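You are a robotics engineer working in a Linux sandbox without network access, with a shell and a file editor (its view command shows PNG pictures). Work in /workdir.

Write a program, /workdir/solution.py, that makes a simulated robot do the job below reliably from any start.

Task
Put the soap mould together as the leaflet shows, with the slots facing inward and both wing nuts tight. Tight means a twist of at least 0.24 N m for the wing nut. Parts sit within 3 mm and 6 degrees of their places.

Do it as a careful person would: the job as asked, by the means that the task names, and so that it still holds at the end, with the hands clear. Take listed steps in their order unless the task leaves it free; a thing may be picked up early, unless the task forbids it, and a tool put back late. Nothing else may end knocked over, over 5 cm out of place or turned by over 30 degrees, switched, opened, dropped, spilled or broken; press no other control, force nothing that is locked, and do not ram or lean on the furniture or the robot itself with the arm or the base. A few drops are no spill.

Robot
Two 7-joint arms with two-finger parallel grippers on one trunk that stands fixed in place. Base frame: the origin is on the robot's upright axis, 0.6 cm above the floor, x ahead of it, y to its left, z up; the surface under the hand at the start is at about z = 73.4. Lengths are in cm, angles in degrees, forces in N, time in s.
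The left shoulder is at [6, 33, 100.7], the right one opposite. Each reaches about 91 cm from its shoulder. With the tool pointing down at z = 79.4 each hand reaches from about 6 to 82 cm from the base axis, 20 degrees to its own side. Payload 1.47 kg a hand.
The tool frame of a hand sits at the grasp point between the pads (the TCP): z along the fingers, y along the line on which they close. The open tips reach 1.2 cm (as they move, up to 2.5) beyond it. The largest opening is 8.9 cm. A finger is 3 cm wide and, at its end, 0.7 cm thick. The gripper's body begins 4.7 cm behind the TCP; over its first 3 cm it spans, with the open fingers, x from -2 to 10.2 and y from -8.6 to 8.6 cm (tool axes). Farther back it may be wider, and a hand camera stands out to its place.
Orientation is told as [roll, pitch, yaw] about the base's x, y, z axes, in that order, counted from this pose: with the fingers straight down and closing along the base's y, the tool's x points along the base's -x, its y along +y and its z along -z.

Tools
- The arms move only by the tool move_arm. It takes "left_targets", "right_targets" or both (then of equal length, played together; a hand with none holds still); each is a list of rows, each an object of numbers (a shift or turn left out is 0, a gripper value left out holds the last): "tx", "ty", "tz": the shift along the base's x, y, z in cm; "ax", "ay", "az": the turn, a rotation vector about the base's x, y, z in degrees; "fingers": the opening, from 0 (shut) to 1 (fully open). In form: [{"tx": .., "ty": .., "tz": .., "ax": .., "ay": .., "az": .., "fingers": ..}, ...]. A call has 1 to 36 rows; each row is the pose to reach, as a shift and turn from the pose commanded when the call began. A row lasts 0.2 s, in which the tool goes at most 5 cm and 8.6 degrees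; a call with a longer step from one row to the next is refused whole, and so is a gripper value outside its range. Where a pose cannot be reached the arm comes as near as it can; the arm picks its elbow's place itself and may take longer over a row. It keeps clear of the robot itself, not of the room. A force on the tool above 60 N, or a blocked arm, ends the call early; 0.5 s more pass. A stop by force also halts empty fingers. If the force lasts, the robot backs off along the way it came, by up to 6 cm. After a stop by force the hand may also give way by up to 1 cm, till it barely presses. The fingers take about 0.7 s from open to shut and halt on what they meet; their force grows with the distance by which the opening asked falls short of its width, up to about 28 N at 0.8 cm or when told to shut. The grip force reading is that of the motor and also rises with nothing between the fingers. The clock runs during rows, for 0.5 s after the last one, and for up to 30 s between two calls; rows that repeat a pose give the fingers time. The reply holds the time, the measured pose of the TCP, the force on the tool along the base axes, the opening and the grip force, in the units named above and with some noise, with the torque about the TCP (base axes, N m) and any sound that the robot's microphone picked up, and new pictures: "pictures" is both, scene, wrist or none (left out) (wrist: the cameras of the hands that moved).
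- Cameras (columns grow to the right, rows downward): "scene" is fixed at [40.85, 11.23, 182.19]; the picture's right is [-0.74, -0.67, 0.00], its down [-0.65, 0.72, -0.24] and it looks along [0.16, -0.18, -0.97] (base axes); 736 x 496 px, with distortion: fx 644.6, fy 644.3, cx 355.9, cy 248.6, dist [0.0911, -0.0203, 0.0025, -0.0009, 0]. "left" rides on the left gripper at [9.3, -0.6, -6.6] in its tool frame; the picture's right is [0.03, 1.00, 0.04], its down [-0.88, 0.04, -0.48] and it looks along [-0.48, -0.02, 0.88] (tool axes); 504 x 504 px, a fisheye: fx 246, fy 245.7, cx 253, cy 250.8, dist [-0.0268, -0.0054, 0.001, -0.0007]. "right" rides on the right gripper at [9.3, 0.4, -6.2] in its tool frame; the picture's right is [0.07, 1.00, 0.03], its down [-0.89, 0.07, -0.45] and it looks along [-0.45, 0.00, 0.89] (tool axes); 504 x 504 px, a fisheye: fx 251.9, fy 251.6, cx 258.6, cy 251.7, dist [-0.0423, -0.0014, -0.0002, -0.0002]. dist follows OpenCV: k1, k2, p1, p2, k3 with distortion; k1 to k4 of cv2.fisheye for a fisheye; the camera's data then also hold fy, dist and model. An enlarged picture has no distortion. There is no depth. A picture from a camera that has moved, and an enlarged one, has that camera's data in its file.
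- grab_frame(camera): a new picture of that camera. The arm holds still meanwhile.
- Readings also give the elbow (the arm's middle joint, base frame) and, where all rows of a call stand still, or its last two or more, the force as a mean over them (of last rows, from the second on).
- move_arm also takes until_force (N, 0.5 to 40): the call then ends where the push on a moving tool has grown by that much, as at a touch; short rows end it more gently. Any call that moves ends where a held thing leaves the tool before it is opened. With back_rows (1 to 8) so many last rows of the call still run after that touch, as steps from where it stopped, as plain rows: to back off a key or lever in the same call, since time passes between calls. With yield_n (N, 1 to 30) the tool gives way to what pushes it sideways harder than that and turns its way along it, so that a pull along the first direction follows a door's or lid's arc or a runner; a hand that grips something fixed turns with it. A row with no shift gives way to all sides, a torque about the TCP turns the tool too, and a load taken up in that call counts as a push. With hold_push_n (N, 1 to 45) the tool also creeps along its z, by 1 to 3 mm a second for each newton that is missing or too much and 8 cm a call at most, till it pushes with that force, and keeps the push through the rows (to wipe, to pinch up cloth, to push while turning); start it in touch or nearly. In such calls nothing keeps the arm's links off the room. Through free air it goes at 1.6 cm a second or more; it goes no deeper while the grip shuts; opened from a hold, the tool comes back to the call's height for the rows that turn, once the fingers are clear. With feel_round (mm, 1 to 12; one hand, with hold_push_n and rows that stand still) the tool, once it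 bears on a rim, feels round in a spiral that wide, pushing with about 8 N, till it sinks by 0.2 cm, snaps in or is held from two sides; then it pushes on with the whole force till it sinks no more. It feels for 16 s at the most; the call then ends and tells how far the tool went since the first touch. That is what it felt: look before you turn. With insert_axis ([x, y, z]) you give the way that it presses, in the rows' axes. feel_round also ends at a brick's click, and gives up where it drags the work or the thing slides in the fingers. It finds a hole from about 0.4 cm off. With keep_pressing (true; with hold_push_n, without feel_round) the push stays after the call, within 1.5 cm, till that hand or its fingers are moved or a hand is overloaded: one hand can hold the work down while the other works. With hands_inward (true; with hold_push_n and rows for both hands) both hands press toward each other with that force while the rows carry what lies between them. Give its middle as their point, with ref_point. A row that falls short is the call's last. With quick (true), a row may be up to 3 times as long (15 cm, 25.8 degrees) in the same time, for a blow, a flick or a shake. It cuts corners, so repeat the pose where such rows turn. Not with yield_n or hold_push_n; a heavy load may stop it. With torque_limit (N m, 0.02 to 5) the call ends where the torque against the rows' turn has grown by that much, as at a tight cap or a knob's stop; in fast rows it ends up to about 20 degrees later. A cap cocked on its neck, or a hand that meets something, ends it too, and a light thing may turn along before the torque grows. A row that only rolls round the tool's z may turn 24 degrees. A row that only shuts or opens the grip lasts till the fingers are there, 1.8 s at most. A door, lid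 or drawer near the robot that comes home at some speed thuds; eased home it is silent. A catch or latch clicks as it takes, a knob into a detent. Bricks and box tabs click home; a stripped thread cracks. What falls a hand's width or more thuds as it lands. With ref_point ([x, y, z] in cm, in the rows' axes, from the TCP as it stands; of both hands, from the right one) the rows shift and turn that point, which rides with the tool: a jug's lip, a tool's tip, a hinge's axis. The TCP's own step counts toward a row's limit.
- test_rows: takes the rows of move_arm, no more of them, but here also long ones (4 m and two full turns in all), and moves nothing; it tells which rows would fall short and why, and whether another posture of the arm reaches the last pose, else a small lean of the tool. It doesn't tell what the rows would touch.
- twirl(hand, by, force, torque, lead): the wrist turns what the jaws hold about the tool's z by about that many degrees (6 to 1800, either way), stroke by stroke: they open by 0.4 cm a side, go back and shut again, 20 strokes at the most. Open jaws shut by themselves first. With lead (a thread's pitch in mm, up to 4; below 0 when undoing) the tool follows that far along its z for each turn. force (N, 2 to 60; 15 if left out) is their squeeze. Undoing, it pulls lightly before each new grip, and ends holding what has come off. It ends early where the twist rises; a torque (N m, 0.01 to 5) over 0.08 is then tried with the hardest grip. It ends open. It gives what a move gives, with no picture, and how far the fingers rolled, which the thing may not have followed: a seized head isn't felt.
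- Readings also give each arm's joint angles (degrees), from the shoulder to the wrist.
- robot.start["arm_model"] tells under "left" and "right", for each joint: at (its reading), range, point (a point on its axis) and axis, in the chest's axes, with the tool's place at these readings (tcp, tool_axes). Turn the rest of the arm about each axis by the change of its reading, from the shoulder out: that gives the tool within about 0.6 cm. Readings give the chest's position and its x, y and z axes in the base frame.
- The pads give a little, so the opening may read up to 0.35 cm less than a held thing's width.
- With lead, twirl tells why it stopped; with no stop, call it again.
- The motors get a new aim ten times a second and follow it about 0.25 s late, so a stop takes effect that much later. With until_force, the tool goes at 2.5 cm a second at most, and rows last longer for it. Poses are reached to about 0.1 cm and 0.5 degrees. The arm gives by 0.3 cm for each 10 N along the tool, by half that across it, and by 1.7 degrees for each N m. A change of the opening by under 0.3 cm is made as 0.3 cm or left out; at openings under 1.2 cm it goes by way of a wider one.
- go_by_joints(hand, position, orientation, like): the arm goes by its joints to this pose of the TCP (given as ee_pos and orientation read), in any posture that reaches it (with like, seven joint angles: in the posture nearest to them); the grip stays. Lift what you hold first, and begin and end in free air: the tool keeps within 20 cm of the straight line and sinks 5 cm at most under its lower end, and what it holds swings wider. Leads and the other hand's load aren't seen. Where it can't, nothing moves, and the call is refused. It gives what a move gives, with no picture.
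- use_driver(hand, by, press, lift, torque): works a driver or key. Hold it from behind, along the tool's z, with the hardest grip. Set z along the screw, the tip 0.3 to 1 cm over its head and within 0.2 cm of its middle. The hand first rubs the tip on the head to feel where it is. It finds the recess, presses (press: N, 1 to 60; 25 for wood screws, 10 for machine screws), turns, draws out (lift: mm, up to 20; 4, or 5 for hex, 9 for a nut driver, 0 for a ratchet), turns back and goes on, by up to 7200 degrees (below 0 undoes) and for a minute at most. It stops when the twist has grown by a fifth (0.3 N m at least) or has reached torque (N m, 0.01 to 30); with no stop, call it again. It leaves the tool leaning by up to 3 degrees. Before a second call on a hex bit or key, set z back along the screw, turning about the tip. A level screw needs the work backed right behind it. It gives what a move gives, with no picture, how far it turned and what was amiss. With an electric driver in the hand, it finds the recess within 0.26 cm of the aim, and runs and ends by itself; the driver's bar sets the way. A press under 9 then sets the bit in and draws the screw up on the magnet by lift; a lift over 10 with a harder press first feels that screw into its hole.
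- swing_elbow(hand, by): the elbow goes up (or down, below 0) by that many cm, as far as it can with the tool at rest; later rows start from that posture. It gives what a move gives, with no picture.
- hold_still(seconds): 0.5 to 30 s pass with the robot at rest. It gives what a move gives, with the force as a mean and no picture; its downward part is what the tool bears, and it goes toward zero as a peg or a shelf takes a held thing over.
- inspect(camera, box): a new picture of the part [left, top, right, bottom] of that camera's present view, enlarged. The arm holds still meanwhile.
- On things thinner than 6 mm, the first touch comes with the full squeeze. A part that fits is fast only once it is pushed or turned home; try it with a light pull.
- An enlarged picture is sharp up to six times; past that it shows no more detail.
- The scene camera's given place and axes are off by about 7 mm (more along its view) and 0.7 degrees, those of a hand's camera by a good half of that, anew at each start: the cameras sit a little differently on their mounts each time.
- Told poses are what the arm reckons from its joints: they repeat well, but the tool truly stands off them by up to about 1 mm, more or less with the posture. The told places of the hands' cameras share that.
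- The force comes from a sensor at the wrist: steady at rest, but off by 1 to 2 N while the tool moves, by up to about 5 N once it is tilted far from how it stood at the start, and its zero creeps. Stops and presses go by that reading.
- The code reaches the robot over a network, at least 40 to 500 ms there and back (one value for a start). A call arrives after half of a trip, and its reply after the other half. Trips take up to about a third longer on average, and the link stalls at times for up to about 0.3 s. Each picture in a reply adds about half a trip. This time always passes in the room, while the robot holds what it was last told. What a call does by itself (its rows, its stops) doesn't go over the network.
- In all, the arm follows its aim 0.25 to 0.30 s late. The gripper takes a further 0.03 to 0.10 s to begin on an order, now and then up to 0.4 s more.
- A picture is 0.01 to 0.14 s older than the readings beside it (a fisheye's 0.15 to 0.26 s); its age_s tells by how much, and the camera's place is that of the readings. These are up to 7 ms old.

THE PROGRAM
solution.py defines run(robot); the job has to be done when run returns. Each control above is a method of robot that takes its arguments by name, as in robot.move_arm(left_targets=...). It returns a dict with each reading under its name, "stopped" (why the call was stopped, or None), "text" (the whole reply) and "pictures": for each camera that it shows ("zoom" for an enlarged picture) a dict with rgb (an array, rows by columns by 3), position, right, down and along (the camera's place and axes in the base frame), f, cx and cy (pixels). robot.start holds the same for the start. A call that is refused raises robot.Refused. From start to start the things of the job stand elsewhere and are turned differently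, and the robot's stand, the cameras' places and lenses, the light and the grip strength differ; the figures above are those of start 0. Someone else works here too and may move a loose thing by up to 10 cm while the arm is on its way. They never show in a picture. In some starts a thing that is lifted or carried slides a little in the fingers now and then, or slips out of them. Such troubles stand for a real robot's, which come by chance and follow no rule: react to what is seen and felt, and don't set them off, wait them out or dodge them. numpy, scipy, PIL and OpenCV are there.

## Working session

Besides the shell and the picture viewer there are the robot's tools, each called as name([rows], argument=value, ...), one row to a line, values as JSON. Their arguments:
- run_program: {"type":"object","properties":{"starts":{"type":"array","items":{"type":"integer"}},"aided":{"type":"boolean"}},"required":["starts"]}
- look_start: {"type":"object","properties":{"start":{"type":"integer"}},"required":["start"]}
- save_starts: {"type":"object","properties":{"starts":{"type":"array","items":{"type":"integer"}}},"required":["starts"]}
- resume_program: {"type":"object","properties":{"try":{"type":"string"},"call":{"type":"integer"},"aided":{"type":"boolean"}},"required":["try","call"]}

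Start 0 reads:
t: 0.0
left_ee_pos: [44.49, 12.74, 101.1]
left_orientation: [0.0, 0.0, 0.0]
left_force: [0.0, 0.0, 0.0]
left_torque: [0.0, 0.0, 0.0]
left_opening: 8.87
left_grip_force: 0.1
left_joint angles: [47.6, -8.5, -18.7, 118.4, -2.9, 69.7, -149.8]
left_elbow: [7.6, 33.71, 130.41]
right_ee_pos: [37.88, -26.58, 110.49]
right_orientation: [0.1, 0.0, -0.1]
right_force: [0.0, 0.0, 0.0]
right_torque: [0.0, 0.0, 0.0]
right_opening: 8.87
right_grip_force: 0.1
right_joint angles: [85.1, -50.5, -42.9, 118.9, -32.3, 100.7, -132.3]
right_elbow: [7.8, -53.41, 122.3]
chest position: [0.01, 0.0, 100.69]
chest axes: [[1.0, 0.0, 0.0], [0.0, 1.0, 0.0], [0.0, 0.0, 1.0]]
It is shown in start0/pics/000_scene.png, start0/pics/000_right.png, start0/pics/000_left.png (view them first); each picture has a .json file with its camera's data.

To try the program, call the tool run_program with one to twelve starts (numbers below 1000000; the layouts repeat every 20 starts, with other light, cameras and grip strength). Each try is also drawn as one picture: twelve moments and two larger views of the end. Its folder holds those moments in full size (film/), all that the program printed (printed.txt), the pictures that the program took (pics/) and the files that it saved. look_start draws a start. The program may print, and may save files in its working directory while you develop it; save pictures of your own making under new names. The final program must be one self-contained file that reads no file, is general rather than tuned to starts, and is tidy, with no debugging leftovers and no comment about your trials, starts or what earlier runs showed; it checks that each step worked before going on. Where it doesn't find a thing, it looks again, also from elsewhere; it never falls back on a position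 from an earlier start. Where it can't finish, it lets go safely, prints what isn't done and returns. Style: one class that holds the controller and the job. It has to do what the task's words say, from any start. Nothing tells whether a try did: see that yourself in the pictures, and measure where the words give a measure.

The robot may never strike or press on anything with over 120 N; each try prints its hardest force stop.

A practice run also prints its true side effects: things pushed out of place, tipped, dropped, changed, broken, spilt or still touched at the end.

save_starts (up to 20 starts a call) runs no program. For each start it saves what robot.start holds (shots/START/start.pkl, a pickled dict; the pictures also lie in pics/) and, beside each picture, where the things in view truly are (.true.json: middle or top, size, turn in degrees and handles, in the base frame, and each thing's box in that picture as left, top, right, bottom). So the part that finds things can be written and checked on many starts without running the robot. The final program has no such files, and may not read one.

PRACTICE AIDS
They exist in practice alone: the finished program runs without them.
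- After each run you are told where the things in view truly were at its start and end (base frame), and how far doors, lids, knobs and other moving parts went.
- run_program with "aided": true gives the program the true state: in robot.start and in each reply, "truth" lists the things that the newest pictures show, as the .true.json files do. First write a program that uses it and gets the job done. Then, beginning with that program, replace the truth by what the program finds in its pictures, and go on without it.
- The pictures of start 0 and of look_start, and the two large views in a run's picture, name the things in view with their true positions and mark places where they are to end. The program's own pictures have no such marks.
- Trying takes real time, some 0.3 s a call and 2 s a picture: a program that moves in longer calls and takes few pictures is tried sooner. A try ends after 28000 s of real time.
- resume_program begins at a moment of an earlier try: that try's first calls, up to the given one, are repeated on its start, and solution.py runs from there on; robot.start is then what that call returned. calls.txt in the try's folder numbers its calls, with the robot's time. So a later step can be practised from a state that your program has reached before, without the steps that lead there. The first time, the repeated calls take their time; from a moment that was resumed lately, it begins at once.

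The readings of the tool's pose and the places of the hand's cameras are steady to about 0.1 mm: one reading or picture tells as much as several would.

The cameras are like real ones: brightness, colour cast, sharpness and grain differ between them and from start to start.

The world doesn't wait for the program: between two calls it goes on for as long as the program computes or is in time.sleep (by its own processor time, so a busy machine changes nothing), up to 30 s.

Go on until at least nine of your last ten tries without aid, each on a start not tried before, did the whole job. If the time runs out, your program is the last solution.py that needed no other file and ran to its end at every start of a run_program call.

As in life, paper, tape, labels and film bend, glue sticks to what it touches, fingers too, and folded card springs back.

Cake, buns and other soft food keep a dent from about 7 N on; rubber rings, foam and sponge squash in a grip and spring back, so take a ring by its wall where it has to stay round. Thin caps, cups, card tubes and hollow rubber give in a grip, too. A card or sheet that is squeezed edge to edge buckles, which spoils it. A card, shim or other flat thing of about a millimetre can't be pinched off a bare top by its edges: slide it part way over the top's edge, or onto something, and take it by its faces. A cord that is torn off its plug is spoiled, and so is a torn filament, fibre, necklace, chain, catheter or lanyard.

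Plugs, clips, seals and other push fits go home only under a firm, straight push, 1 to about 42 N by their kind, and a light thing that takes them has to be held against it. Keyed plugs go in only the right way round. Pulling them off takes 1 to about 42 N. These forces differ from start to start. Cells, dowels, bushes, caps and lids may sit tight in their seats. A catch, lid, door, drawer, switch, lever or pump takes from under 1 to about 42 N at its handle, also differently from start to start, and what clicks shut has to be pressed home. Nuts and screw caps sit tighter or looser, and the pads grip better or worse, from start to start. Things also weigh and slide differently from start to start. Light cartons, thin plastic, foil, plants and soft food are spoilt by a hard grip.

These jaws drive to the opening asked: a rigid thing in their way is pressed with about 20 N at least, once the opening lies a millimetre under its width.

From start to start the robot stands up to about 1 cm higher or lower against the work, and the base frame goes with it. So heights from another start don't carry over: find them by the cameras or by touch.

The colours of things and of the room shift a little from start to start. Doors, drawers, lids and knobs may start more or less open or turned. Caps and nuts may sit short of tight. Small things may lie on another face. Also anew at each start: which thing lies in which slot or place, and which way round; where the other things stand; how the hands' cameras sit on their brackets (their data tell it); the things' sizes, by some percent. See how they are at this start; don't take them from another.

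```bash
cd /workdir; ls -laR . | head -50; for f in start0/pics/*.json; do echo $f; cat $f; echo; done; nproc; free -g; python3 -c "import cv2, scipy, numpy; print(cv2.__version__, scipy.__version__, numpy.__version__)"
```

```text
.:
total 16
drwxr-xr-x  4 agent agent 4096 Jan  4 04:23 .
drwxr-xr-x 22 root  root  4096 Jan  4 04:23 ..
drwxr-xr-x  2 agent agent 4096 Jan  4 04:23 pics
drwxr-xr-x  3 agent agent 4096 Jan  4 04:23 start0

./pics:
total 8
drwxr-xr-x 2 agent agent 4096 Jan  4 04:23 .
drwxr-xr-x 4 agent agent 4096 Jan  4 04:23 ..

./start0:
total 12
drwxr-xr-x 3 agent agent 4096 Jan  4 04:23 .
drwxr-xr-x 4 agent agent 4096 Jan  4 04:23 ..
drwxr-xr-x 2 agent agent 4096 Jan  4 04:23 pics

./start0/pics:
total 1296
drwxr-xr-x 2 agent agent   4096 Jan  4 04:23 .
drwxr-xr-x 3 agent agent   4096 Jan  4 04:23 ..
-rw-r--r-- 1 agent agent    273 Jan  1  1970 000_left.json
-rw-r--r-- 1 agent agent 398095 Jan  1  1970 000_left.png
-rw-r--r-- 1 agent agent    276 Jan  1  1970 000_right.json
-rw-r--r-- 1 agent agent 374398 Jan  1  1970 000_right.png
-rw-r--r-- 1 agent agent    275 Jan  1  1970 000_scene.json
-rw-r--r-- 1 agent agent 528151 Jan  1  1970 000_scene.png
start0/pics/000_left.json
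{"position": [35.04, 12.2, 107.75], "right": [-0.0253, 0.9989, -0.0391], "down": [0.8786, 0.041, 0.4758], "along": [0.4768, -0.0223, -0.8787], "f": 246.0, "cx": 253.0, "cy": 250.8, "fy": 245.7, "dist": [-0.0268, -0.0054, 0.001, -0.0007], "model": "fisheye", "age_s": 0.163}
start0/pics/000_right.json
{"position": [28.57, -26.15, 116.78], "right": [-0.0635, 0.9975, -0.0329], "down": [0.8916, 0.0715, 0.447], "along": [0.4482, -0.001, -0.8939], "f": 251.9, "cx": 258.6, "cy": 251.7, "fy": 251.6, "dist": [-0.0423, -0.0014, -0.0002, -0.0002], "model": "fisheye", "age_s": 0.203}
start0/pics/000_scene.json
{"position": [40.85, 11.23, 182.19], "right": [-0.744, -0.6682, 0.0], "down": [-0.6482, 0.7218, -0.2425], "along": [0.1621, -0.1805, -0.9701], "f": 644.6, "cx": 355.9, "cy": 248.6, "fy": 644.3, "dist": [0.0911, -0.0203, 0.0025, -0.0009, 0], "model": "radial", "age_s": 0.077}
2
               total        used        free      shared  buff/cache   available
Mem:               3           0           3           0           0           3
Swap:              0           0           0
4.12.0 1.16.1 2.3.5
```

View /workdir/start0/pics/000_scene.png

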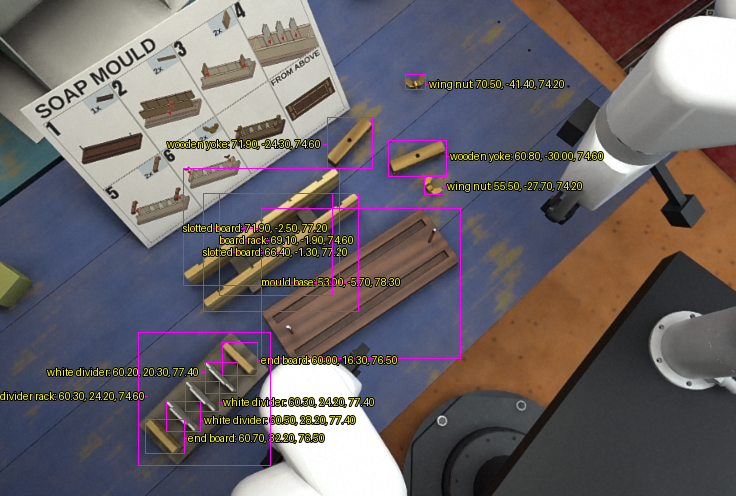

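View /workdir/start0/pics/000_left.png

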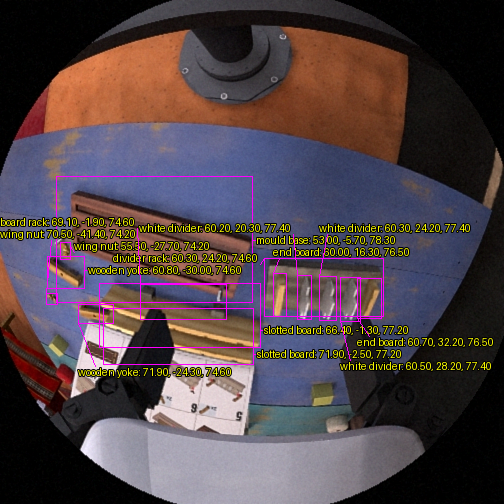

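View /workdir/start0/pics/000_right.png

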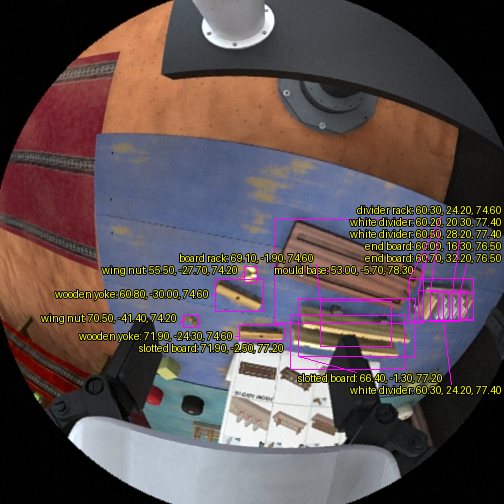

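save_starts(starts=[0,1,2,3,4,5,6,7,8,9,10,11,12,13,14,15,16,17,18,19])

```text
shots/0: start.pkl, pics/000_scene.true.json, pics/000_right.true.json, pics/000_left.true.json
shots/1: start.pkl, pics/000_scene.true.json, pics/000_right.true.json, pics/000_left.true.json
shots/2: start.pkl, pics/000_scene.true.json, pics/000_right.true.json, pics/000_left.true.json
shots/3: start.pkl, pics/000_scene.true.json, pics/000_right.true.json, pics/000_left.true.json
shots/4: start.pkl, pics/000_scene.true.json, pics/000_right.true.json, pics/000_left.true.json
shots/5: start.pkl, pics/000_scene.true.json, pics/000_right.true.json, pics/000_left.true.json
shots/6: start.pkl, pics/000_scene.true.json, pics/000_right.true.json, pics/000_left.true.json
shots/7: start.pkl, pics/000_scene.true.json, pics/000_right.true.json, pics/000_left.true.json
shots/8: start.pkl, pics/000_scene.true.json, pics/000_right.true.json, pics/000_left.true.json
shots/9: start.pkl, pics/000_scene.true.json, pics/000_right.true.json, pics/000_left.true.json
shots/10: start.pkl, pics/000_scene.true.json, pics/000_right.true.json, pics/000_left.true.json
shots/11: start.pkl, pics/000_scene.true.json, pics/000_right.true.json, pics/000_left.true.json
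shots/12: start.pkl, pics/000_scene.true.json, pics/000_right.true.json, pics/000_left.true.json
shots/13: start.pkl, pics/000_scene.true.json, pics/000_right.true.json, pics/000_left.true.json
shots/14: start.pkl, pics/000_scene.true.json, pics/000_right.true.json, pics/000_left.true.json
shots/15: start.pkl, pics/000_scene.true.json, pics/000_right.true.json, pics/000_left.true.json
shots/16: start.pkl, pics/000_scene.true.json, pics/000_right.true.json, pics/000_left.true.json
shots/17: start.pkl, pics/000_scene.true.json, pics/000_right.true.json, pics/000_left.true.json
shots/18: start.pkl, pics/000_scene.true.json, pics/000_right.true.json, pics/000_left.true.json
shots/19: start.pkl, pics/000_scene.true.json, pics/000_right.true.json, pics/000_left.true.json
```

```bash
cd /workdir; ls shots/0 shots/0/pics; cat shots/0/pics/000_scene.true.json; echo; python3 -c "
import pickle
s=pickle.load(open('shots/0/start.pkl','rb'))
for k,v in s.items():
    if k=='pictures':
        for c,p in v.items(): print(c,{a:(b if a!='rgb' else b.shape) for a,b in p.items()})
    else: print(k,':',v)
"
```

```text
shots/0:
pics
start.pkl

shots/0/pics:
000_left.json
000_left.png
000_left.true.json
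000_right.json
000_right.png
000_right.true.json
000_scene.json
000_scene.png
000_scene.true.json
{"time_s": 0.0, "things": [{"name": "mould base", "centre": [53.0, -5.7, 78.3], "size": [32.8, 11.4, 9.7], "yaw": -105.0, "tilt": 0, "foot_top_z": [73.4, 83.2], "box": [261, 208, 460, 358]}, {"name": "slotted board", "centre": [66.4, -1.3, 77.2], "size": [30.2, 1.2, 5.9], "yaw": -102.0, "tilt": 0, "foot_top_z": [74.2, 80.1], "box": [203, 193, 358, 311]}, {"name": "end board", "centre": [60.7, 32.2, 76.5], "size": [1.0, 6.2, 5.0], "yaw": 88.0, "tilt": 0, "foot_top_z": [74.0, 79.0], "box": [145, 419, 184, 453]}, {"name": "wooden yoke", "centre": [60.8, -30.0, 74.6], "size": [2.2, 10.1, 2.4], "yaw": 154.0, "tilt": 0, "foot_top_z": [73.4, 75.8], "box": [388, 140, 446, 176]}, {"name": "slotted board", "centre": [71.9, -2.5, 77.2], "size": [30.2, 1.2, 5.9], "yaw": -102.0, "tilt": 0, "foot_top_z": [74.2, 80.1], "box": [183, 168, 339, 285]}, {"name": "end board", "centre": [60.0, 16.3, 76.5], "size": [1.0, 6.2, 5.0], "yaw": 88.0, "tilt": 0, "foot_top_z": [74.0, 79.0], "box": [222, 342, 257, 375]}, {"name": "wooden yoke", "centre": [71.9, -24.3, 74.6], "size": [2.2, 10.1, 2.4], "yaw": -180.0, "tilt": 0, "foot_top_z": [73.4, 75.8], "box": [327, 117, 372, 168]}, {"name": "white divider", "centre": [60.5, 28.2, 77.4], "size": [0.3, 6.2, 6.8], "yaw": 88.0, "tilt": 0, "foot_top_z": [74.0, 80.8], "box": [166, 401, 200, 431]}, {"name": "white divider", "centre": [60.3, 24.2, 77.4], "size": [0.3, 6.2, 6.8], "yaw": 88.0, "tilt": 0, "foot_top_z": [74.0, 80.8], "box": [185, 381, 219, 411]}, {"name": "white divider", "centre": [60.2, 20.3, 77.4], "size": [0.3, 6.2, 6.8], "yaw": 88.0, "tilt": 0, "foot_top_z": [74.0, 80.8], "box": [205, 362, 237, 393]}, {"name": "wing nut", "centre": [70.5, -41.4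, 74.2], "size": [3.8, 1.6, 2.2], "yaw": 58.0, "tilt": 90, "foot_top_z": [73.4, 75.0], "box": [405, 74, 425, 89]}, {"name": "wing nut", "centre": [55.5, -27.7, 74.2], "size": [3.8, 1.6, 2.2], "yaw": -12.0, "tilt": 90, "foot_top_z": [73.4, 75.0], "box": [424, 175, 443, 194]}, {"name": "divider rack", "centre": [60.3, 24.2, 74.6], "size": [19.9, 8.9, 2.4], "yaw": -92.0, "tilt": 0, "foot_top_z": [73.4, 75.8], "box": [138, 332, 270, 465]}, {"name": "board rack", "centre": [69.1, -1.9, 74.6], "size": [16.3, 9.9, 2.4], "yaw": -102.0, "tilt": 0, "foot_top_z": [73.4, 75.8], "box": [219, 193, 332, 295]}]}
stopped : None
text : t: 0.0
left_ee_pos: [44.49, 12.74, 101.1]
left_orientation: [0.0, 0.0, 0.0]
left_force: [0.0, 0.0, 0.0]
left_torque: [0.0, 0.0, 0.0]
left_opening: 8.87
left_grip_force: 0.1
left_joint angles: [47.6, -8.5, -18.7, 118.4, -2.9, 69.7, -149.8]
left_elbow: [7.6, 33.71, 130.41]
right_ee_pos: [37.88, -26.58, 110.49]
right_orientation: [0.1, 0.0, -0.1]
right_force: [0.0, 0.0, 0.0]
right_torque: [0.0, 0.0, 0.0]
right_opening: 8.87
right_grip_force: 0.1
right_joint angles: [85.1, -50.5, -42.9, 118.9, -32.3, 100.7, -132.3]
right_elbow: [7.8, -53.41, 122.3]
chest position: [0.01, 0.0, 100.69]
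chest axes: [[1.0, 0.0, 0.0], [0.0, 1.0, 0.0], [0.0, 0.0, 1.0]]
t : 0.0
left_ee_pos : [44.49, 12.74, 101.1]
left_orientation : [0.0, 0.0, 0.0]
left_force : [0.0, 0.0, 0.0]
left_torque : [0.0, 0.0, 0.0]
left_opening : 8.87
left_grip_force : 0.1
left_joint angles : [47.6, -8.5, -18.7, 118.4, -2.9, 69.7, -149.8]
left_elbow : [7.6, 33.71, 130.41]
right_ee_pos : [37.88, -26.58, 110.49]
right_orientation : [0.1, 0.0, -0.1]
right_force : [0.0, 0.0, 0.0]
right_torque : [0.0, 0.0, 0.0]
right_opening : 8.87
right_grip_force : 0.1
right_joint angles : [85.1, -50.5, -42.9, 118.9, -32.3, 100.7, -132.3]
right_elbow : [7.8, -53.41, 122.3]
chest position : [0.01, 0.0, 100.69]
chest axes : [[1.0, 0.0, 0.0], [0.0, 1.0, 0.0], [0.0, 0.0, 1.0]]
scene {'position': array([ 40.85,  11.23, 182.19]), 'right': array([-0.744 , -0.6682,  0.    ]), 'down': array([-0.6482,  0.7218, -0.2425]), 'along': array([ 0.1621, -0.1805, -0.9701]), 'f': 644.6, 'cx': 355.9, 'cy': 248.6, 'fy': 644.3, 'dist': array([ 0.0911, -0.0203,  0.0025, -0.0009,  0.    ]), 'model': 'radial', 'age_s': 0.077, 'rgb': (496, 736, 3)}
right {'position': array([ 28.57, -26.15, 116.78]), 'right': array([-0.0635,  0.9975, -0.0329]), 'down': array([0.8916, 0.0715, 0.447 ]), 'along': array([ 0.4482, -0.001 , -0.8939]), 'f': 251.9, 'cx': 258.6, 'cy': 251.7, 'fy': 251.6, 'dist': array([-0.0423, -0.0014, -0.0002, -0.0002]), 'model': 'fisheye', 'age_s': 0.203, 'rgb': (504, 504, 3)}
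left {'position': array([ 35.04,  12.2 , 107.75]), 'right': array([-0.0253,  0.9989, -0.0391]), 'down': array([0.8786, 0.041 , 0.4758]), 'along': array([ 0.4768, -0.0223, -0.8787]), 'f': 246.0, 'cx': 253.0, 'cy': 250.8, 'fy': 245.7, 'dist': array([-0.0268, -0.0054,  0.001 , -0.0007]), 'model': 'fisheye', 'age_s': 0.163, 'rgb': (504, 504, 3)}
arm_model : {'left': {'at': [47.61, -8.51, -18.66, 118.4, -2.89, 69.69, -149.85], 'range': [[-175.0, 175.0], [-116.0, 118.0], [-175.0, 175.0], [-3.0, 181.0], [-175.0, 175.0], [-95.0, 178.0], [-175.0, 175.0]], 'point': [[6.0, 33.0, 0.0], [6.0, 33.0, 0.0], [3.08, 36.2, 28.98], [7.63, 33.7, 29.71], [37.93, 16.56, 25.09], [37.93, 16.56, 25.09], [44.5, 12.74, 15.39]], 'axis': [[0.0, 0.0, -1.0], [0.7385, 0.6742, 0.0], [0.0998, -0.1093, -0.989], [0.4864, 0.8725, -0.0474], [-0.811, 0.471, 0.347], [0.5021, 0.8648, -0.0001], [0.0, 0.0001, 1.0]], 'slides': [False, False, False, False, False, False, False], 'tcp': [44.5, 12.74, 0.41], 'tool_axes': [[-1.0, -0.0002, 0.0], [-0.0002, 1.0, -0.0001], [0.0, -0.0001, -1.0]]}, 'right': {'at': [85.06, -50.46, -42.94, 118.86, -32.32, 100.7, -132.25], 'range': [[-175.0, 175.0], [-116.0, 118.0], [-175.0, 175.0], [-3.0, 181.0], [-175.0, 175.0], [-95.0, 178.0], [-175.0, 175.0]], 'point': [[6.0, -33.0, 0.0], [6.0, -33.0, 0.0], [4.06, -55.51, 18.65], [7.83, -53.38, 21.62], [32.73, -32.21, 34.46], [32.73, -32.21, 34.46], [37.85, -26.58, 24.77]], 'axis': [[0.0, 0.0, 1.0], [-0.9963, 0.086, 0.0], [-0.0663, -0.7683, 0.6366], [-0.692, 0.4951, 0.5254], [0.6615, 0.7262, 0.1871], [-0.7393, 0.6734, 0.0002], [0.0008, 0.0012, -1.0]], 'slides': [False, False, False, False, False, False, False], 'tcp': [37.86, -26.56, 9.79], 'tool_axes': [[-1.0, 0.0013, -0.0008], [0.0013, 1.0, 0.0012], [0.0008, 0.0012, -1.0]]}}
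```

```bash
cd /workdir; mkdir -p v; python3 -c "
import cv2, numpy as np
for k in range(0,20,4):
    ims=[cv2.imread(f'shots/{i}/pics/000_scene.png') for i in range(k,k+4)]
    print([i.shape for i in ims])
    H=max(i.shape[0] for i in ims);W=max(i.shape[1] for i in ims)
    ims=[cv2.copyMakeBorder(i,0,H-i.shape[0],0,W-i.shape[1],0) for i in ims]
    cv2.imwrite(f'v/m{k}.png',np.vstack([np.hstack(ims[:2]),np.hstack(ims[2:])]))
"
```

```text
[(496, 736, 3), (496, 736, 3), (496, 736, 3), (496, 736, 3)]
[(496, 736, 3), (496, 736, 3), (496, 736, 3), (496, 736, 3)]
[(496, 736, 3), (496, 736, 3), (496, 736, 3), (496, 736, 3)]
[(496, 736, 3), (496, 736, 3), (496, 736, 3), (496, 736, 3)]
[(496, 736, 3), (496, 736, 3), (496, 736, 3), (496, 736, 3)]
```

View /workdir/v/m0.png

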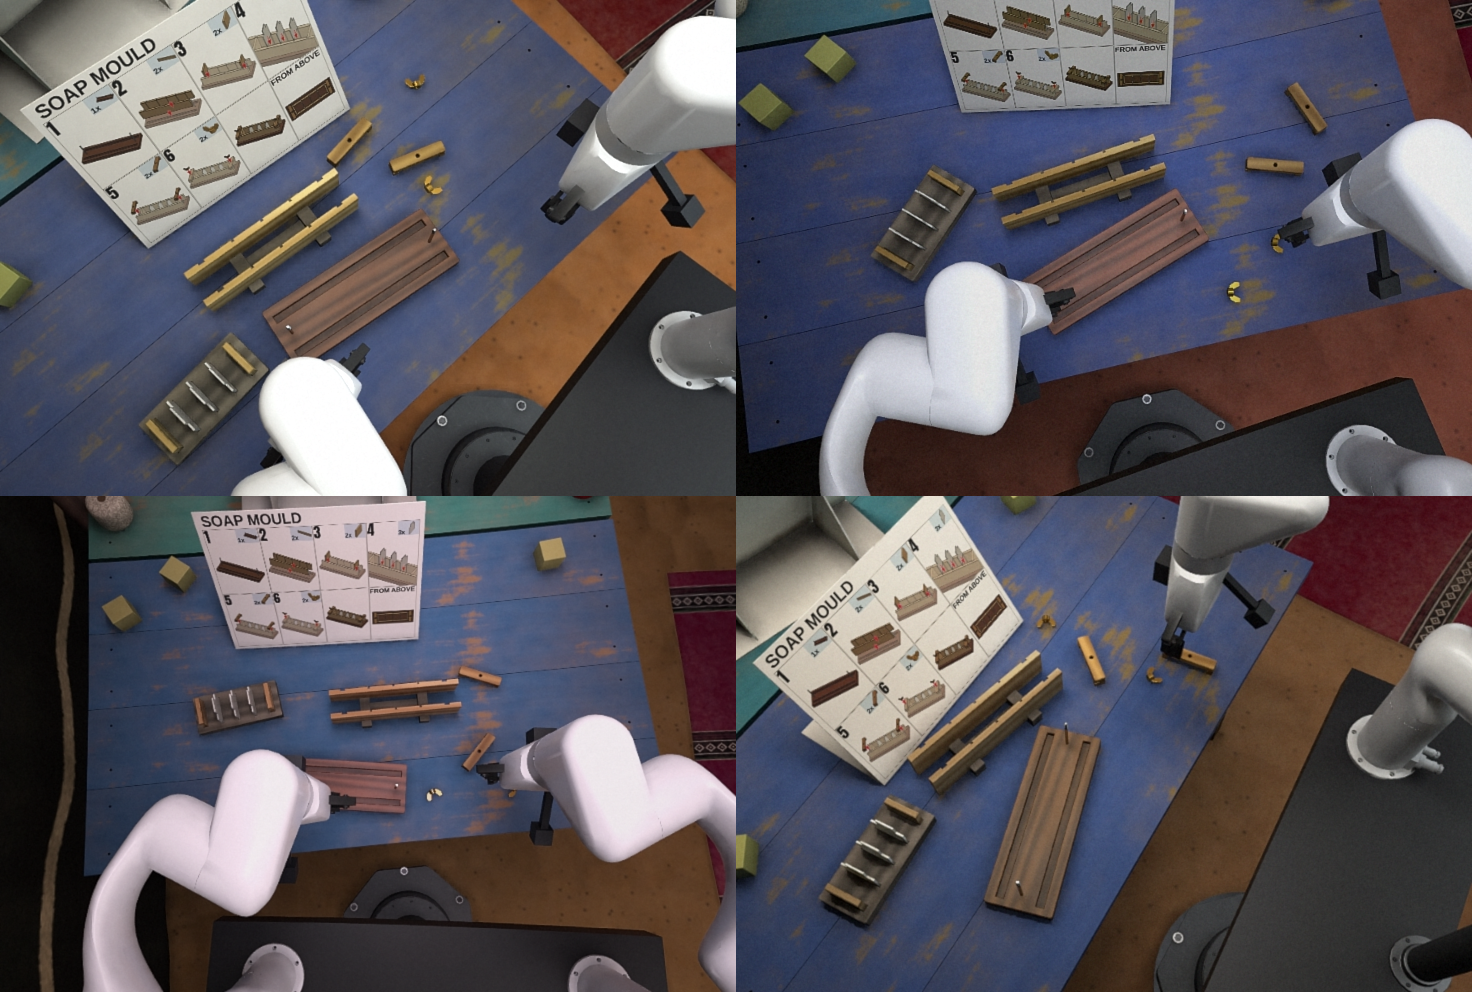

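View /workdir/v/m4.png

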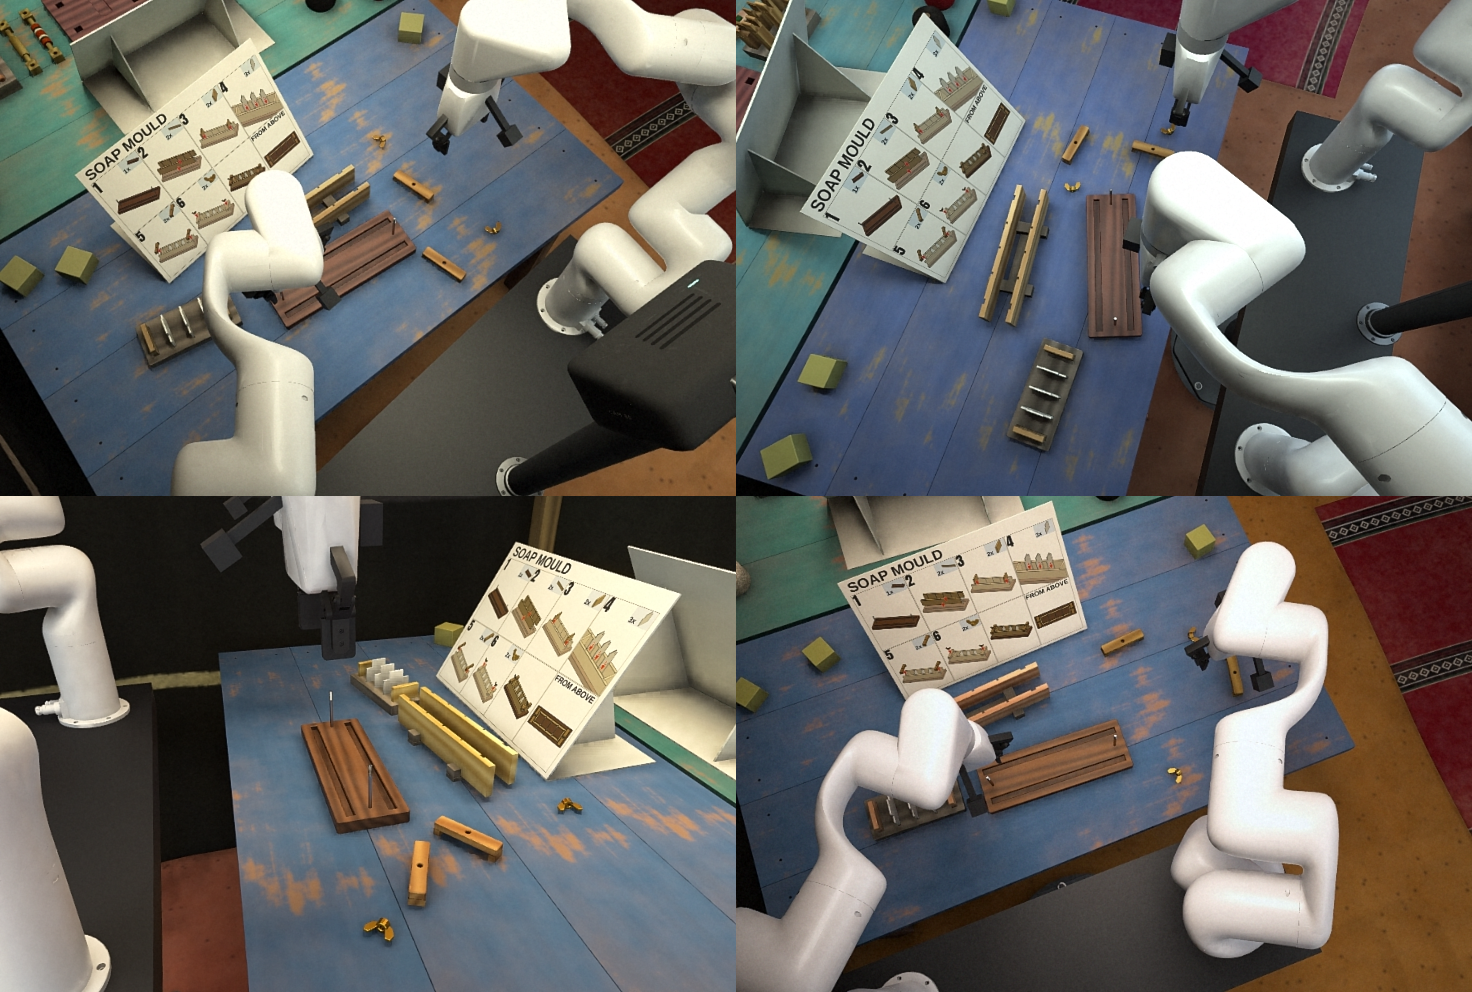

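```bash
cd /workdir; python3 -c "
import json,pickle
for i in range(20):
    s=pickle.load(open(f'shots/{i}/start.pkl','rb'))
    print('==',i,s['left_ee_pos'],s['right_ee_pos'],s['pictures']['scene']['position'])
    seen=[]
    for c in ['scene','left','right']:
        for t in json.load(open(f'shots/{i}/pics/000_{c}.true.json'))['things']:
            if (t['name'],t['centre']) not in seen:
                seen.append((t['name'],t['centre']))
                if i<4 or t['name'] in ('mould base','wing nut'): print('  ',c[0],t['name'],t['centre'],t['size'],t['yaw'],t['tilt'],t['foot_top_z'])
    print(len(seen))
"
```

```text
== 0 [44.49, 12.74, 101.1] [37.88, -26.58, 110.49] [ 40.85  11.23 182.19]
   s mould base [53.0, -5.7, 78.3] [32.8, 11.4, 9.7] -105.0 0 [73.4, 83.2]
   s slotted board [66.4, -1.3, 77.2] [30.2, 1.2, 5.9] -102.0 0 [74.2, 80.1]
   s end board [60.7, 32.2, 76.5] [1.0, 6.2, 5.0] 88.0 0 [74.0, 79.0]
   s wooden yoke [60.8, -30.0, 74.6] [2.2, 10.1, 2.4] 154.0 0 [73.4, 75.8]
   s slotted board [71.9, -2.5, 77.2] [30.2, 1.2, 5.9] -102.0 0 [74.2, 80.1]
   s end board [60.0, 16.3, 76.5] [1.0, 6.2, 5.0] 88.0 0 [74.0, 79.0]
   s wooden yoke [71.9, -24.3, 74.6] [2.2, 10.1, 2.4] -180.0 0 [73.4, 75.8]
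   s white divider [60.5, 28.2, 77.4] [0.3, 6.2, 6.8] 88.0 0 [74.0, 80.8]
   s white divider [60.3, 24.2, 77.4] [0.3, 6.2, 6.8] 88.0 0 [74.0, 80.8]
   s white divider [60.2, 20.3, 77.4] [0.3, 6.2, 6.8] 88.0 0 [74.0, 80.8]
   s wing nut [70.5, -41.4, 74.2] [3.8, 1.6, 2.2] 58.0 90 [73.4, 75.0]
   s wing nut [55.5, -27.7, 74.2] [3.8, 1.6, 2.2] -12.0 90 [73.4, 75.0]
   s divider rack [60.3, 24.2, 74.6] [19.9, 8.9, 2.4] -92.0 0 [73.4, 75.8]
   s board rack [69.1, -1.9, 74.6] [16.3, 9.9, 2.4] -102.0 0 [73.4, 75.8]
14
== 1 [44.87, 11.29, 102.03] [43.25, -31.3, 105.98] [ 36.04  -0.91 185.98]
   s mould base [51.7, -4.6, 79.0] [32.6, 11.3, 9.7] 103.0 0 [74.1, 83.8]
   s slotted board [64.0, -3.0, 77.8] [30.0, 1.2, 5.8] -89.0 0 [74.9, 80.7]
   s end board [64.0, 31.7, 77.2] [1.0, 6.1, 4.9] 131.0 0 [74.7, 79.6]
   s wooden yoke [59.0, -37.5, 75.3] [2.2, 10.1, 2.4] -25.0 0 [74.1, 76.5]
   s slotted board [69.6, -2.9, 77.8] [30.0, 1.2, 5.8] -89.0 0 [74.9, 80.7]
   s end board [74.3, 19.7, 77.2] [1.0, 6.1, 4.9] 131.0 0 [74.7, 79.6]
   s wooden yoke [67.5, -46.9, 75.3] [2.2, 10.1, 2.4] -77.0 0 [74.1, 76.5]
   s white divider [66.6, 28.7, 78.1] [0.3, 6.1, 6.7] 131.0 0 [74.7, 81.4]
   s white divider [69.2, 25.7, 78.1] [0.3, 6.1, 6.7] 131.0 0 [74.7, 81.4]
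   s white divider [71.7, 22.7, 78.1] [0.3, 6.1, 6.7] 131.0 0 [74.7, 81.4]
   s wing nut [39.7, -22.6, 74.9] [3.7, 1.5, 2.2] -18.0 90 [74.1, 75.7]
   s wing nut [45.6, -33.2, 74.9] [3.7, 1.5, 2.2] -28.0 90 [74.1, 75.7]
   s board rack [66.8, -2.9, 75.3] [16.2, 9.9, 2.4] -89.0 0 [74.1, 76.5]
   s divider rack [69.2, 25.7, 75.3] [19.7, 8.9, 2.4] -49.0 0 [74.1, 76.5]
14
== 2 [39.39, 24.33, 107.37] [45.01, -10.83, 102.27] [ 35.59  12.62 180.59]
   s mould base [45.1, 21.8, 78.9] [31.0, 10.8, 9.2] 88.0 0 [74.3, 83.5]
   s slotted board [61.2, 9.0, 77.8] [28.6, 1.1, 5.5] -83.0 0 [75.1, 80.6]
   s end board [60.2, 51.9, 77.2] [0.9, 5.8, 4.7] 105.0 0 [74.9, 79.6]
   s wooden yoke [70.8, -10.3, 75.4] [2.1, 9.6, 2.3] 163.0 0 [74.3, 76.6]
   s slotted board [66.4, 9.6, 77.8] [28.6, 1.1, 5.5] -83.0 0 [75.1, 80.6]
   s end board [64.0, 37.4, 77.2] [0.9, 5.8, 4.7] 105.0 0 [74.9, 79.6]
   s wooden yoke [53.2, -9.8, 75.4] [2.1, 9.6, 2.3] 53.0 0 [74.3, 76.6]
   s white divider [61.1, 48.3, 78.1] [0.3, 5.8, 6.4] 105.0 0 [74.9, 81.3]
   s white divider [62.1, 44.6, 78.1] [0.3, 5.8, 6.4] -76.0 0 [74.9, 81.3]
   s white divider [63.1, 41.0, 78.1] [0.3, 5.8, 6.4] 105.0 0 [74.9, 81.3]
   s wing nut [43.7, 0.1, 75.0] [3.6, 1.5, 2.1] -63.0 90 [74.3, 75.8]
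   s wing nut [45.3, -17.1, 75.0] [3.6, 1.5, 2.1] -166.0 90 [74.3, 75.8]
   s board rack [63.8, 9.3, 75.4] [15.4, 9.4, 2.3] -83.0 0 [74.3, 76.6]
   s divider rack [62.1, 44.6, 75.4] [18.8, 8.5, 2.3] -75.0 0 [74.3, 76.6]
14
== 3 [37.26, 58.04, 102.24] [41.82, -19.79, 102.77] [ 24.77  38.7  183.1 ]
   s mould base [51.3, 7.2, 78.1] [32.7, 11.4, 9.7] 105.0 0 [73.2, 83.0]
   s slotted board [66.0, -2.1, 77.0] [30.1, 1.2, 5.8] -105.0 0 [74.0, 79.9]
   s end board [71.1, 34.3, 76.3] [1.0, 6.1, 5.0] 92.0 0 [73.8, 78.8]
   s wooden yoke [59.7, -24.1, 74.4] [2.2, 10.1, 2.4] 48.0 0 [73.2, 75.6]
   s slotted board [71.3, -3.5, 77.0] [30.1, 1.2, 5.8] -105.0 0 [74.0, 79.9]
   s end board [71.8, 18.4, 76.3] [1.0, 6.1, 5.0] 92.0 0 [73.8, 78.8]
   s wooden yoke [43.6, -33.3, 74.4] [2.2, 10.1, 2.4] -86.0 0 [73.2, 75.6]
   s white divider [71.3, 30.3, 77.2] [0.3, 6.1, 6.7] 92.0 0 [73.8, 80.6]
   s white divider [71.5, 26.3, 77.2] [0.3, 6.1, 6.7] 92.0 0 [73.8, 80.6]
   s white divider [71.6, 22.4, 77.2] [0.3, 6.1, 6.7] 92.0 0 [73.8, 80.6]
   s wing nut [71.9, -28.0, 74.0] [3.8, 1.5, 2.2] -146.0 90 [73.2, 74.8]
   s wing nut [48.0, -26.9, 74.0] [3.8, 1.5, 2.2] -31.0 90 [73.2, 74.8]
   s board rack [68.6, -2.8, 74.4] [16.2, 9.9, 2.4] -105.0 0 [73.2, 75.6]
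13
== 4 [37.5, 11.44, 108.39] [37.63, -26.87, 111.13] [  0.71  30.21 210.23]
   s mould base [43.9, -3.3, 79.4] [32.4, 11.3, 9.6] -100.0 0 [74.6, 84.2]
   s wing nut [28.1, -34.6, 75.4] [3.7, 1.5, 2.2] 70.0 90 [74.6, 76.1]
   s wing nut [61.5, -31.7, 75.4] [3.7, 1.5, 2.2] 171.0 90 [74.6, 76.1]
14
== 5 [36.84, 13.15, 108.86] [41.45, -20.4, 102.96] [ 37.59  33.26 175.47]
   s mould base [46.7, 5.4, 78.7] [32.6, 11.4, 9.7] -70.0 0 [73.8, 83.5]
   s wing nut [44.4, -31.3, 74.6] [3.8, 1.5, 2.2] 44.0 90 [73.8, 75.4]
   s wing nut [61.6, -9.4, 74.6] [3.8, 1.5, 2.2] 25.0 90 [73.8, 75.4]
13
== 6 [44.24, 13.66, 104.98] [37.99, -26.42, 106.05] [ 24.27 -80.06 123.4 ]
   s mould base [46.7, -4.5, 79.0] [30.9, 10.8, 9.2] -93.0 0 [74.4, 83.5]
   s wing nut [74.6, -24.8, 75.1] [3.6, 1.5, 2.1] -16.0 90 [74.4, 75.8]
   s wing nut [40.2, -38.0, 75.1] [3.6, 1.5, 2.1] -48.0 90 [74.4, 75.8]
14
== 7 [38.9, 4.45, 104.82] [40.65, -42.95, 109.56] [  5.64  -5.94 214.42]
   s mould base [40.7, -9.5, 78.8] [31.9, 11.1, 9.5] -92.0 0 [74.0, 83.5]
   s wing nut [29.8, -33.2, 74.8] [3.7, 1.5, 2.1] -163.0 90 [74.0, 75.6]
   s wing nut [58.4, -49.2, 74.8] [3.7, 1.5, 2.1] -7.0 90 [74.0, 75.6]
15
== 8 [37.54, 11.25, 110.76] [40.83, -21.77, 103.12] [ 32.18   0.36 187.41]
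   s mould base [44.2, 3.6, 79.3] [32.5, 11.3, 9.6] -74.0 0 [74.5, 84.1]
   s wing nut [53.3, -29.9, 75.3] [3.7, 1.5, 2.2] 158.0 90 [74.5, 76.0]
   s wing nut [71.8, -35.2, 75.3] [3.7, 1.5, 2.2] -88.0 90 [74.5, 76.0]
13
== 9 [44.34, 13.2, 103.92] [59.09, -30.54, 101.55] [  8.89   4.82 178.9 ]
   s mould base [41.1, 7.5, 78.7] [32.8, 11.4, 9.8] -84.0 0 [73.8, 83.5]
   s wing nut [46.6, -25.4, 74.6] [3.8, 1.6, 2.2] 62.0 90 [73.8, 75.3]
   s wing nut [52.9, -23.8, 74.6] [3.8, 1.6, 2.2] -4.0 90 [73.8, 75.3]
16
== 10 [45.22, 28.44, 110.68] [38.86, -4.93, 109.73] [ 11.43 -59.47 115.27]
   s mould base [50.9, 14.9, 79.1] [32.7, 11.4, 9.7] -68.0 0 [74.2, 83.9]
   s wing nut [58.2, -5.0, 75.0] [3.8, 1.5, 2.2] 177.0 90 [74.2, 75.8]
   s wing nut [53.4, -23.6, 75.0] [3.8, 1.5, 2.2] -38.0 90 [74.2, 75.8]
14
== 11 [46.23, 0.05, 103.45] [40.57, -38.19, 108.82] [ 10.75  -2.87 213.88]
   s mould base [34.2, -8.4, 79.4] [31.8, 11.1, 9.4] -91.0 0 [74.7, 84.1]
   s wing nut [34.0, -43.2, 75.5] [3.7, 1.5, 2.1] -11.0 90 [74.7, 76.2]
   s wing nut [57.4, -34.9, 75.5] [3.7, 1.5, 2.1] 126.0 90 [74.7, 76.2]
15
== 12 [38.28, 7.87, 110.31] [38.88, -30.28, 110.09] [ -6.23  -0.29 212.81]
   s mould base [36.0, -4.5, 78.2] [31.3, 10.9, 9.3] 86.0 0 [73.6, 82.9]
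   s wing nut [39.2, -26.8, 74.3] [3.6, 1.5, 2.1] 117.0 90 [73.6, 75.1]
   s wing nut [46.3, -43.3, 74.3] [3.6, 1.5, 2.1] -136.0 90 [73.6, 75.1]
14
== 13 [40.9, 21.68, 106.56] [43.12, -16.77, 106.5] [-12.12 -62.95 227.01]
   s mould base [46.6, 9.0, 78.3] [32.9, 11.5, 9.8] -100.0 0 [73.4, 83.2]
   s wing nut [51.8, -19.8, 74.2] [3.8, 1.6, 2.2] 116.0 90 [73.4, 75.0]
   s wing nut [76.9, -4.9, 74.2] [3.8, 1.6, 2.2] -43.0 90 [73.4, 75.0]
14
== 14 [37.92, 9.67, 109.22] [51.74, -29.93, 102.38] [ 43.79  15.34 187.78]
   s mould base [56.4, 3.1, 78.6] [32.5, 11.3, 9.6] -111.0 0 [73.7, 83.4]
   s wing nut [85.6, -23.2, 74.5] [3.7, 1.5, 2.2] -15.0 90 [73.7, 75.3]
   s wing nut [73.8, -21.3, 74.5] [3.7, 1.5, 2.2] 178.0 90 [73.7, 75.3]
12
== 15 [37.02, 12.84, 108.02] [40.13, -23.04, 109.99] [ 37.74   7.47 184.55]
   s mould base [57.6, -7.6, 78.3] [32.4, 11.3, 9.6] -103.0 0 [73.5, 83.1]
   s wing nut [59.0, -29.4, 74.2] [3.7, 1.5, 2.2] 65.0 90 [73.5, 75.0]
   s wing nut [39.7, -34.2, 74.2] [3.7, 1.5, 2.2] -167.0 90 [73.5, 75.0]
13
== 16 [44.35, 13.19, 104.43] [43.29, -24.08, 105.66] [ 26.57  25.85 175.68]
   s mould base [40.2, -5.5, 79.2] [32.2, 11.2, 9.6] -84.0 0 [74.4, 84.0]
   s wing nut [46.2, -25.4, 75.2] [3.7, 1.5, 2.1] -171.0 90 [74.4, 75.9]
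   s wing nut [62.3, -14.0, 75.2] [3.7, 1.5, 2.1] 55.0 90 [74.4, 75.9]
15
== 17 [46.24, -1.3, 105.57] [40.98, -34.23, 102.19] [ 21.54  20.13 213.09]
   s mould base [44.7, -11.3, 78.7] [32.5, 11.3, 9.6] -120.0 0 [73.9, 83.5]
   s wing nut [33.9, -45.2, 74.7] [3.7, 1.5, 2.2] -154.0 90 [73.9, 75.4]
   s wing nut [68.0, -26.0, 74.7] [3.7, 1.5, 2.2] 107.0 90 [73.9, 75.4]
14
== 18 [43.63, 15.47, 105.76] [43.57, -22.44, 106.69] [ 29.17  15.35 180.14]
   s mould base [49.4, 2.6, 77.8] [31.4, 11.0, 9.3] 84.0 0 [73.1, 82.5]
   s wing nut [41.6, -24.2, 73.9] [3.6, 1.5, 2.1] 38.0 90 [73.1, 74.6]
   s wing nut [75.1, -20.6, 73.9] [3.6, 1.5, 2.1] 135.0 90 [73.1, 74.6]
14
== 19 [40.61, 22.24, 105.14] [44.28, -21.02, 102.32] [ 34.99   8.85 182.58]
   s mould base [58.4, 6.4, 79.1] [32.3, 11.2, 9.6] -86.0 0 [74.3, 83.9]
   s wing nut [78.0, -11.9, 75.0] [3.7, 1.5, 2.2] -25.0 90 [74.3, 75.8]
   s wing nut [41.6, -30.4, 75.0] [3.7, 1.5, 2.2] 27.0 90 [74.3, 75.8]
13
```

```bash
cd /workdir; python3 -c "
import cv2, numpy as np
ims=[cv2.resize(cv2.imread(f'shots/{i}/pics/000_scene.png'),None,fx=.68,fy=.68,interpolation=cv2.INTER_AREA) for i in range(8,20)]
cv2.imwrite('v/a.png',np.vstack([np.hstack(ims[k:k+3]) for k in range(0,12,3)]))
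"
python3 -c "
import json,pickle
for i in range(20):
    seen=[];out=[]
    for c in ['scene','left','right']:
        for t in json.load(open(f'/workdir/shots/{i}/pics/000_{c}.true.json'))['things']:
            if (t['name'],t['centre']) not in seen:
                seen.append((t['name'],t['centre']))
                if t['name'] in ('wooden yoke','board rack','divider rack'): out.append(f\"{t['name'][:8]} {t['centre'][:2]} {t['yaw']:.0f}/{t['tilt']}\")
                elif t['name'] not in ('mould base','wing nut','slotted board','end board','white divider'): out.append(str((t['name'],t['centre'],t['size'])))
                elif t['name']=='slotted board': out.append('sb %d'%t['yaw'])
    print(i,' | '.join(sorted(out)))
"
```

```text
0 board ra [69.1, -1.9] -102/0 | divider  [60.3, 24.2] -92/0 | sb -102 | sb -102 | wooden y [60.8, -30.0] 154/0 | wooden y [71.9, -24.3] -180/0
1 board ra [66.8, -2.9] -89/0 | divider  [69.2, 25.7] -49/0 | sb -89 | sb -89 | wooden y [59.0, -37.5] -25/0 | wooden y [67.5, -46.9] -77/0
2 board ra [63.8, 9.3] -83/0 | divider  [62.1, 44.6] -75/0 | sb -83 | sb -83 | wooden y [53.2, -9.8] 53/0 | wooden y [70.8, -10.3] 163/0
3 board ra [68.6, -2.8] -105/0 | sb -105 | sb -105 | wooden y [43.6, -33.3] -86/0 | wooden y [59.7, -24.1] 48/0
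4 board ra [56.6, -5.1] -95/0 | divider  [55.0, 27.9] -105/0 | sb -95 | sb -95 | wooden y [29.4, -20.2] 100/0 | wooden y [47.4, -28.7] 99/0
5 divider  [50.8, 35.6] -90/0 | sb -83 | sb -83 | wooden y [46.4, -24.1] -90/0 | wooden y [64.6, -19.9] 172/0
6 board ra [65.5, -4.6] -84/0 | divider  [63.6, 22.9] -81/0 | sb -84 | sb -84 | wooden y [47.7, -31.4] 153/0 | wooden y [56.5, -27.4] 32/0
7 ('leaflet', [77.1, -5.2, 87.7], [43.4, 19.9, 27.4]) | board ra [58.0, 0.9] -85/0 | divider  [42.9, 20.5] -92/0 | sb -85 | sb -85 | wooden y [46.3, -53.8] 77/0 | wooden y [62.1, -33.5] 6/0
8 board ra [66.8, -0.1] -91/0 | sb -91 | sb -91 | wooden y [39.7, -26.3] 175/0 | wooden y [68.6, -25.7] -101/0
9 ('leaflet', [80.4, -9.7, 87.2], [42.4, 19.4, 26.8]) | ('unwrapped soap', [90.9, -46.1, 76.2], [5.4, 5.3, 4.9]) | board ra [57.0, 0.0] -87/0 | divider  [56.8, 32.4] -91/0 | sb -87 | sb -88 | wooden y [35.9, -16.0] -68/0 | wooden y [58.8, -33.1] 168/0
10 board ra [67.5, 20.0] -74/0 | divider  [53.4, 47.0] -78/0 | sb -74 | sb -75 | wooden y [69.7, -11.4] -119/0 | wooden y [74.6, -3.7] 69/0
11 ('leaflet', [77.9, -8.8, 87.0], [38.9, 17.8, 24.5]) | board ra [56.9, -8.0] -116/0 | divider  [54.6, 22.0] -85/0 | sb -116 | sb -116 | wooden y [35.2, -34.9] -126/0 | wooden y [48.5, -39.9] -13/0
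12 board ra [50.2, -4.9] -91/0 | divider  [48.0, 24.1] -108/0 | sb -91 | sb -91 | wooden y [54.1, -28.2] 17/0 | wooden y [56.4, -41.7] -139/0
13 board ra [66.7, 10.3] -92/0 | divider  [65.5, 39.1] -107/0 | sb -92 | sb -92 | wooden y [54.6, -31.0] -76/0 | wooden y [85.0, -8.6] 55/0
14 sb -83 | sb -83 | wooden y [51.9, -30.4] 59/0 | wooden y [73.8, -40.7] -139/0
15 divider  [52.8, 25.2] -93/0 | sb -92 | sb -92 | wooden y [69.4, -28.6] -166/0 | wooden y [85.2, -31.3] -31/0
16 ('leaflet', [81.1, -3.6, 88.7], [45.3, 20.8, 28.6]) | board ra [54.3, -4.1] -92/0 | divider  [61.6, 27.3] -78/0 | sb -92 | sb -93 | wooden y [42.6, -34.4] 126/0 | wooden y [55.9, -23.9] -115/0
17 board ra [60.6, -13.2] -101/0 | divider  [70.2, 11.9] -103/0 | sb -101 | sb -101 | wooden y [34.1, -37.7] -92/0 | wooden y [38.5, -32.9] -113/0
18 board ra [66.6, 1.7] -93/0 | divider  [63.6, 35.9] -86/0 | sb -93 | sb -93 | wooden y [60.9, -23.7] -1/0 | wooden y [66.8, -40.1] -60/0
19 divider  [63.7, 40.0] -124/0 | sb -93 | sb -93 | wooden y [61.8, -18.3] 86/0 | wooden y [69.4, -25.3] 58/0
```

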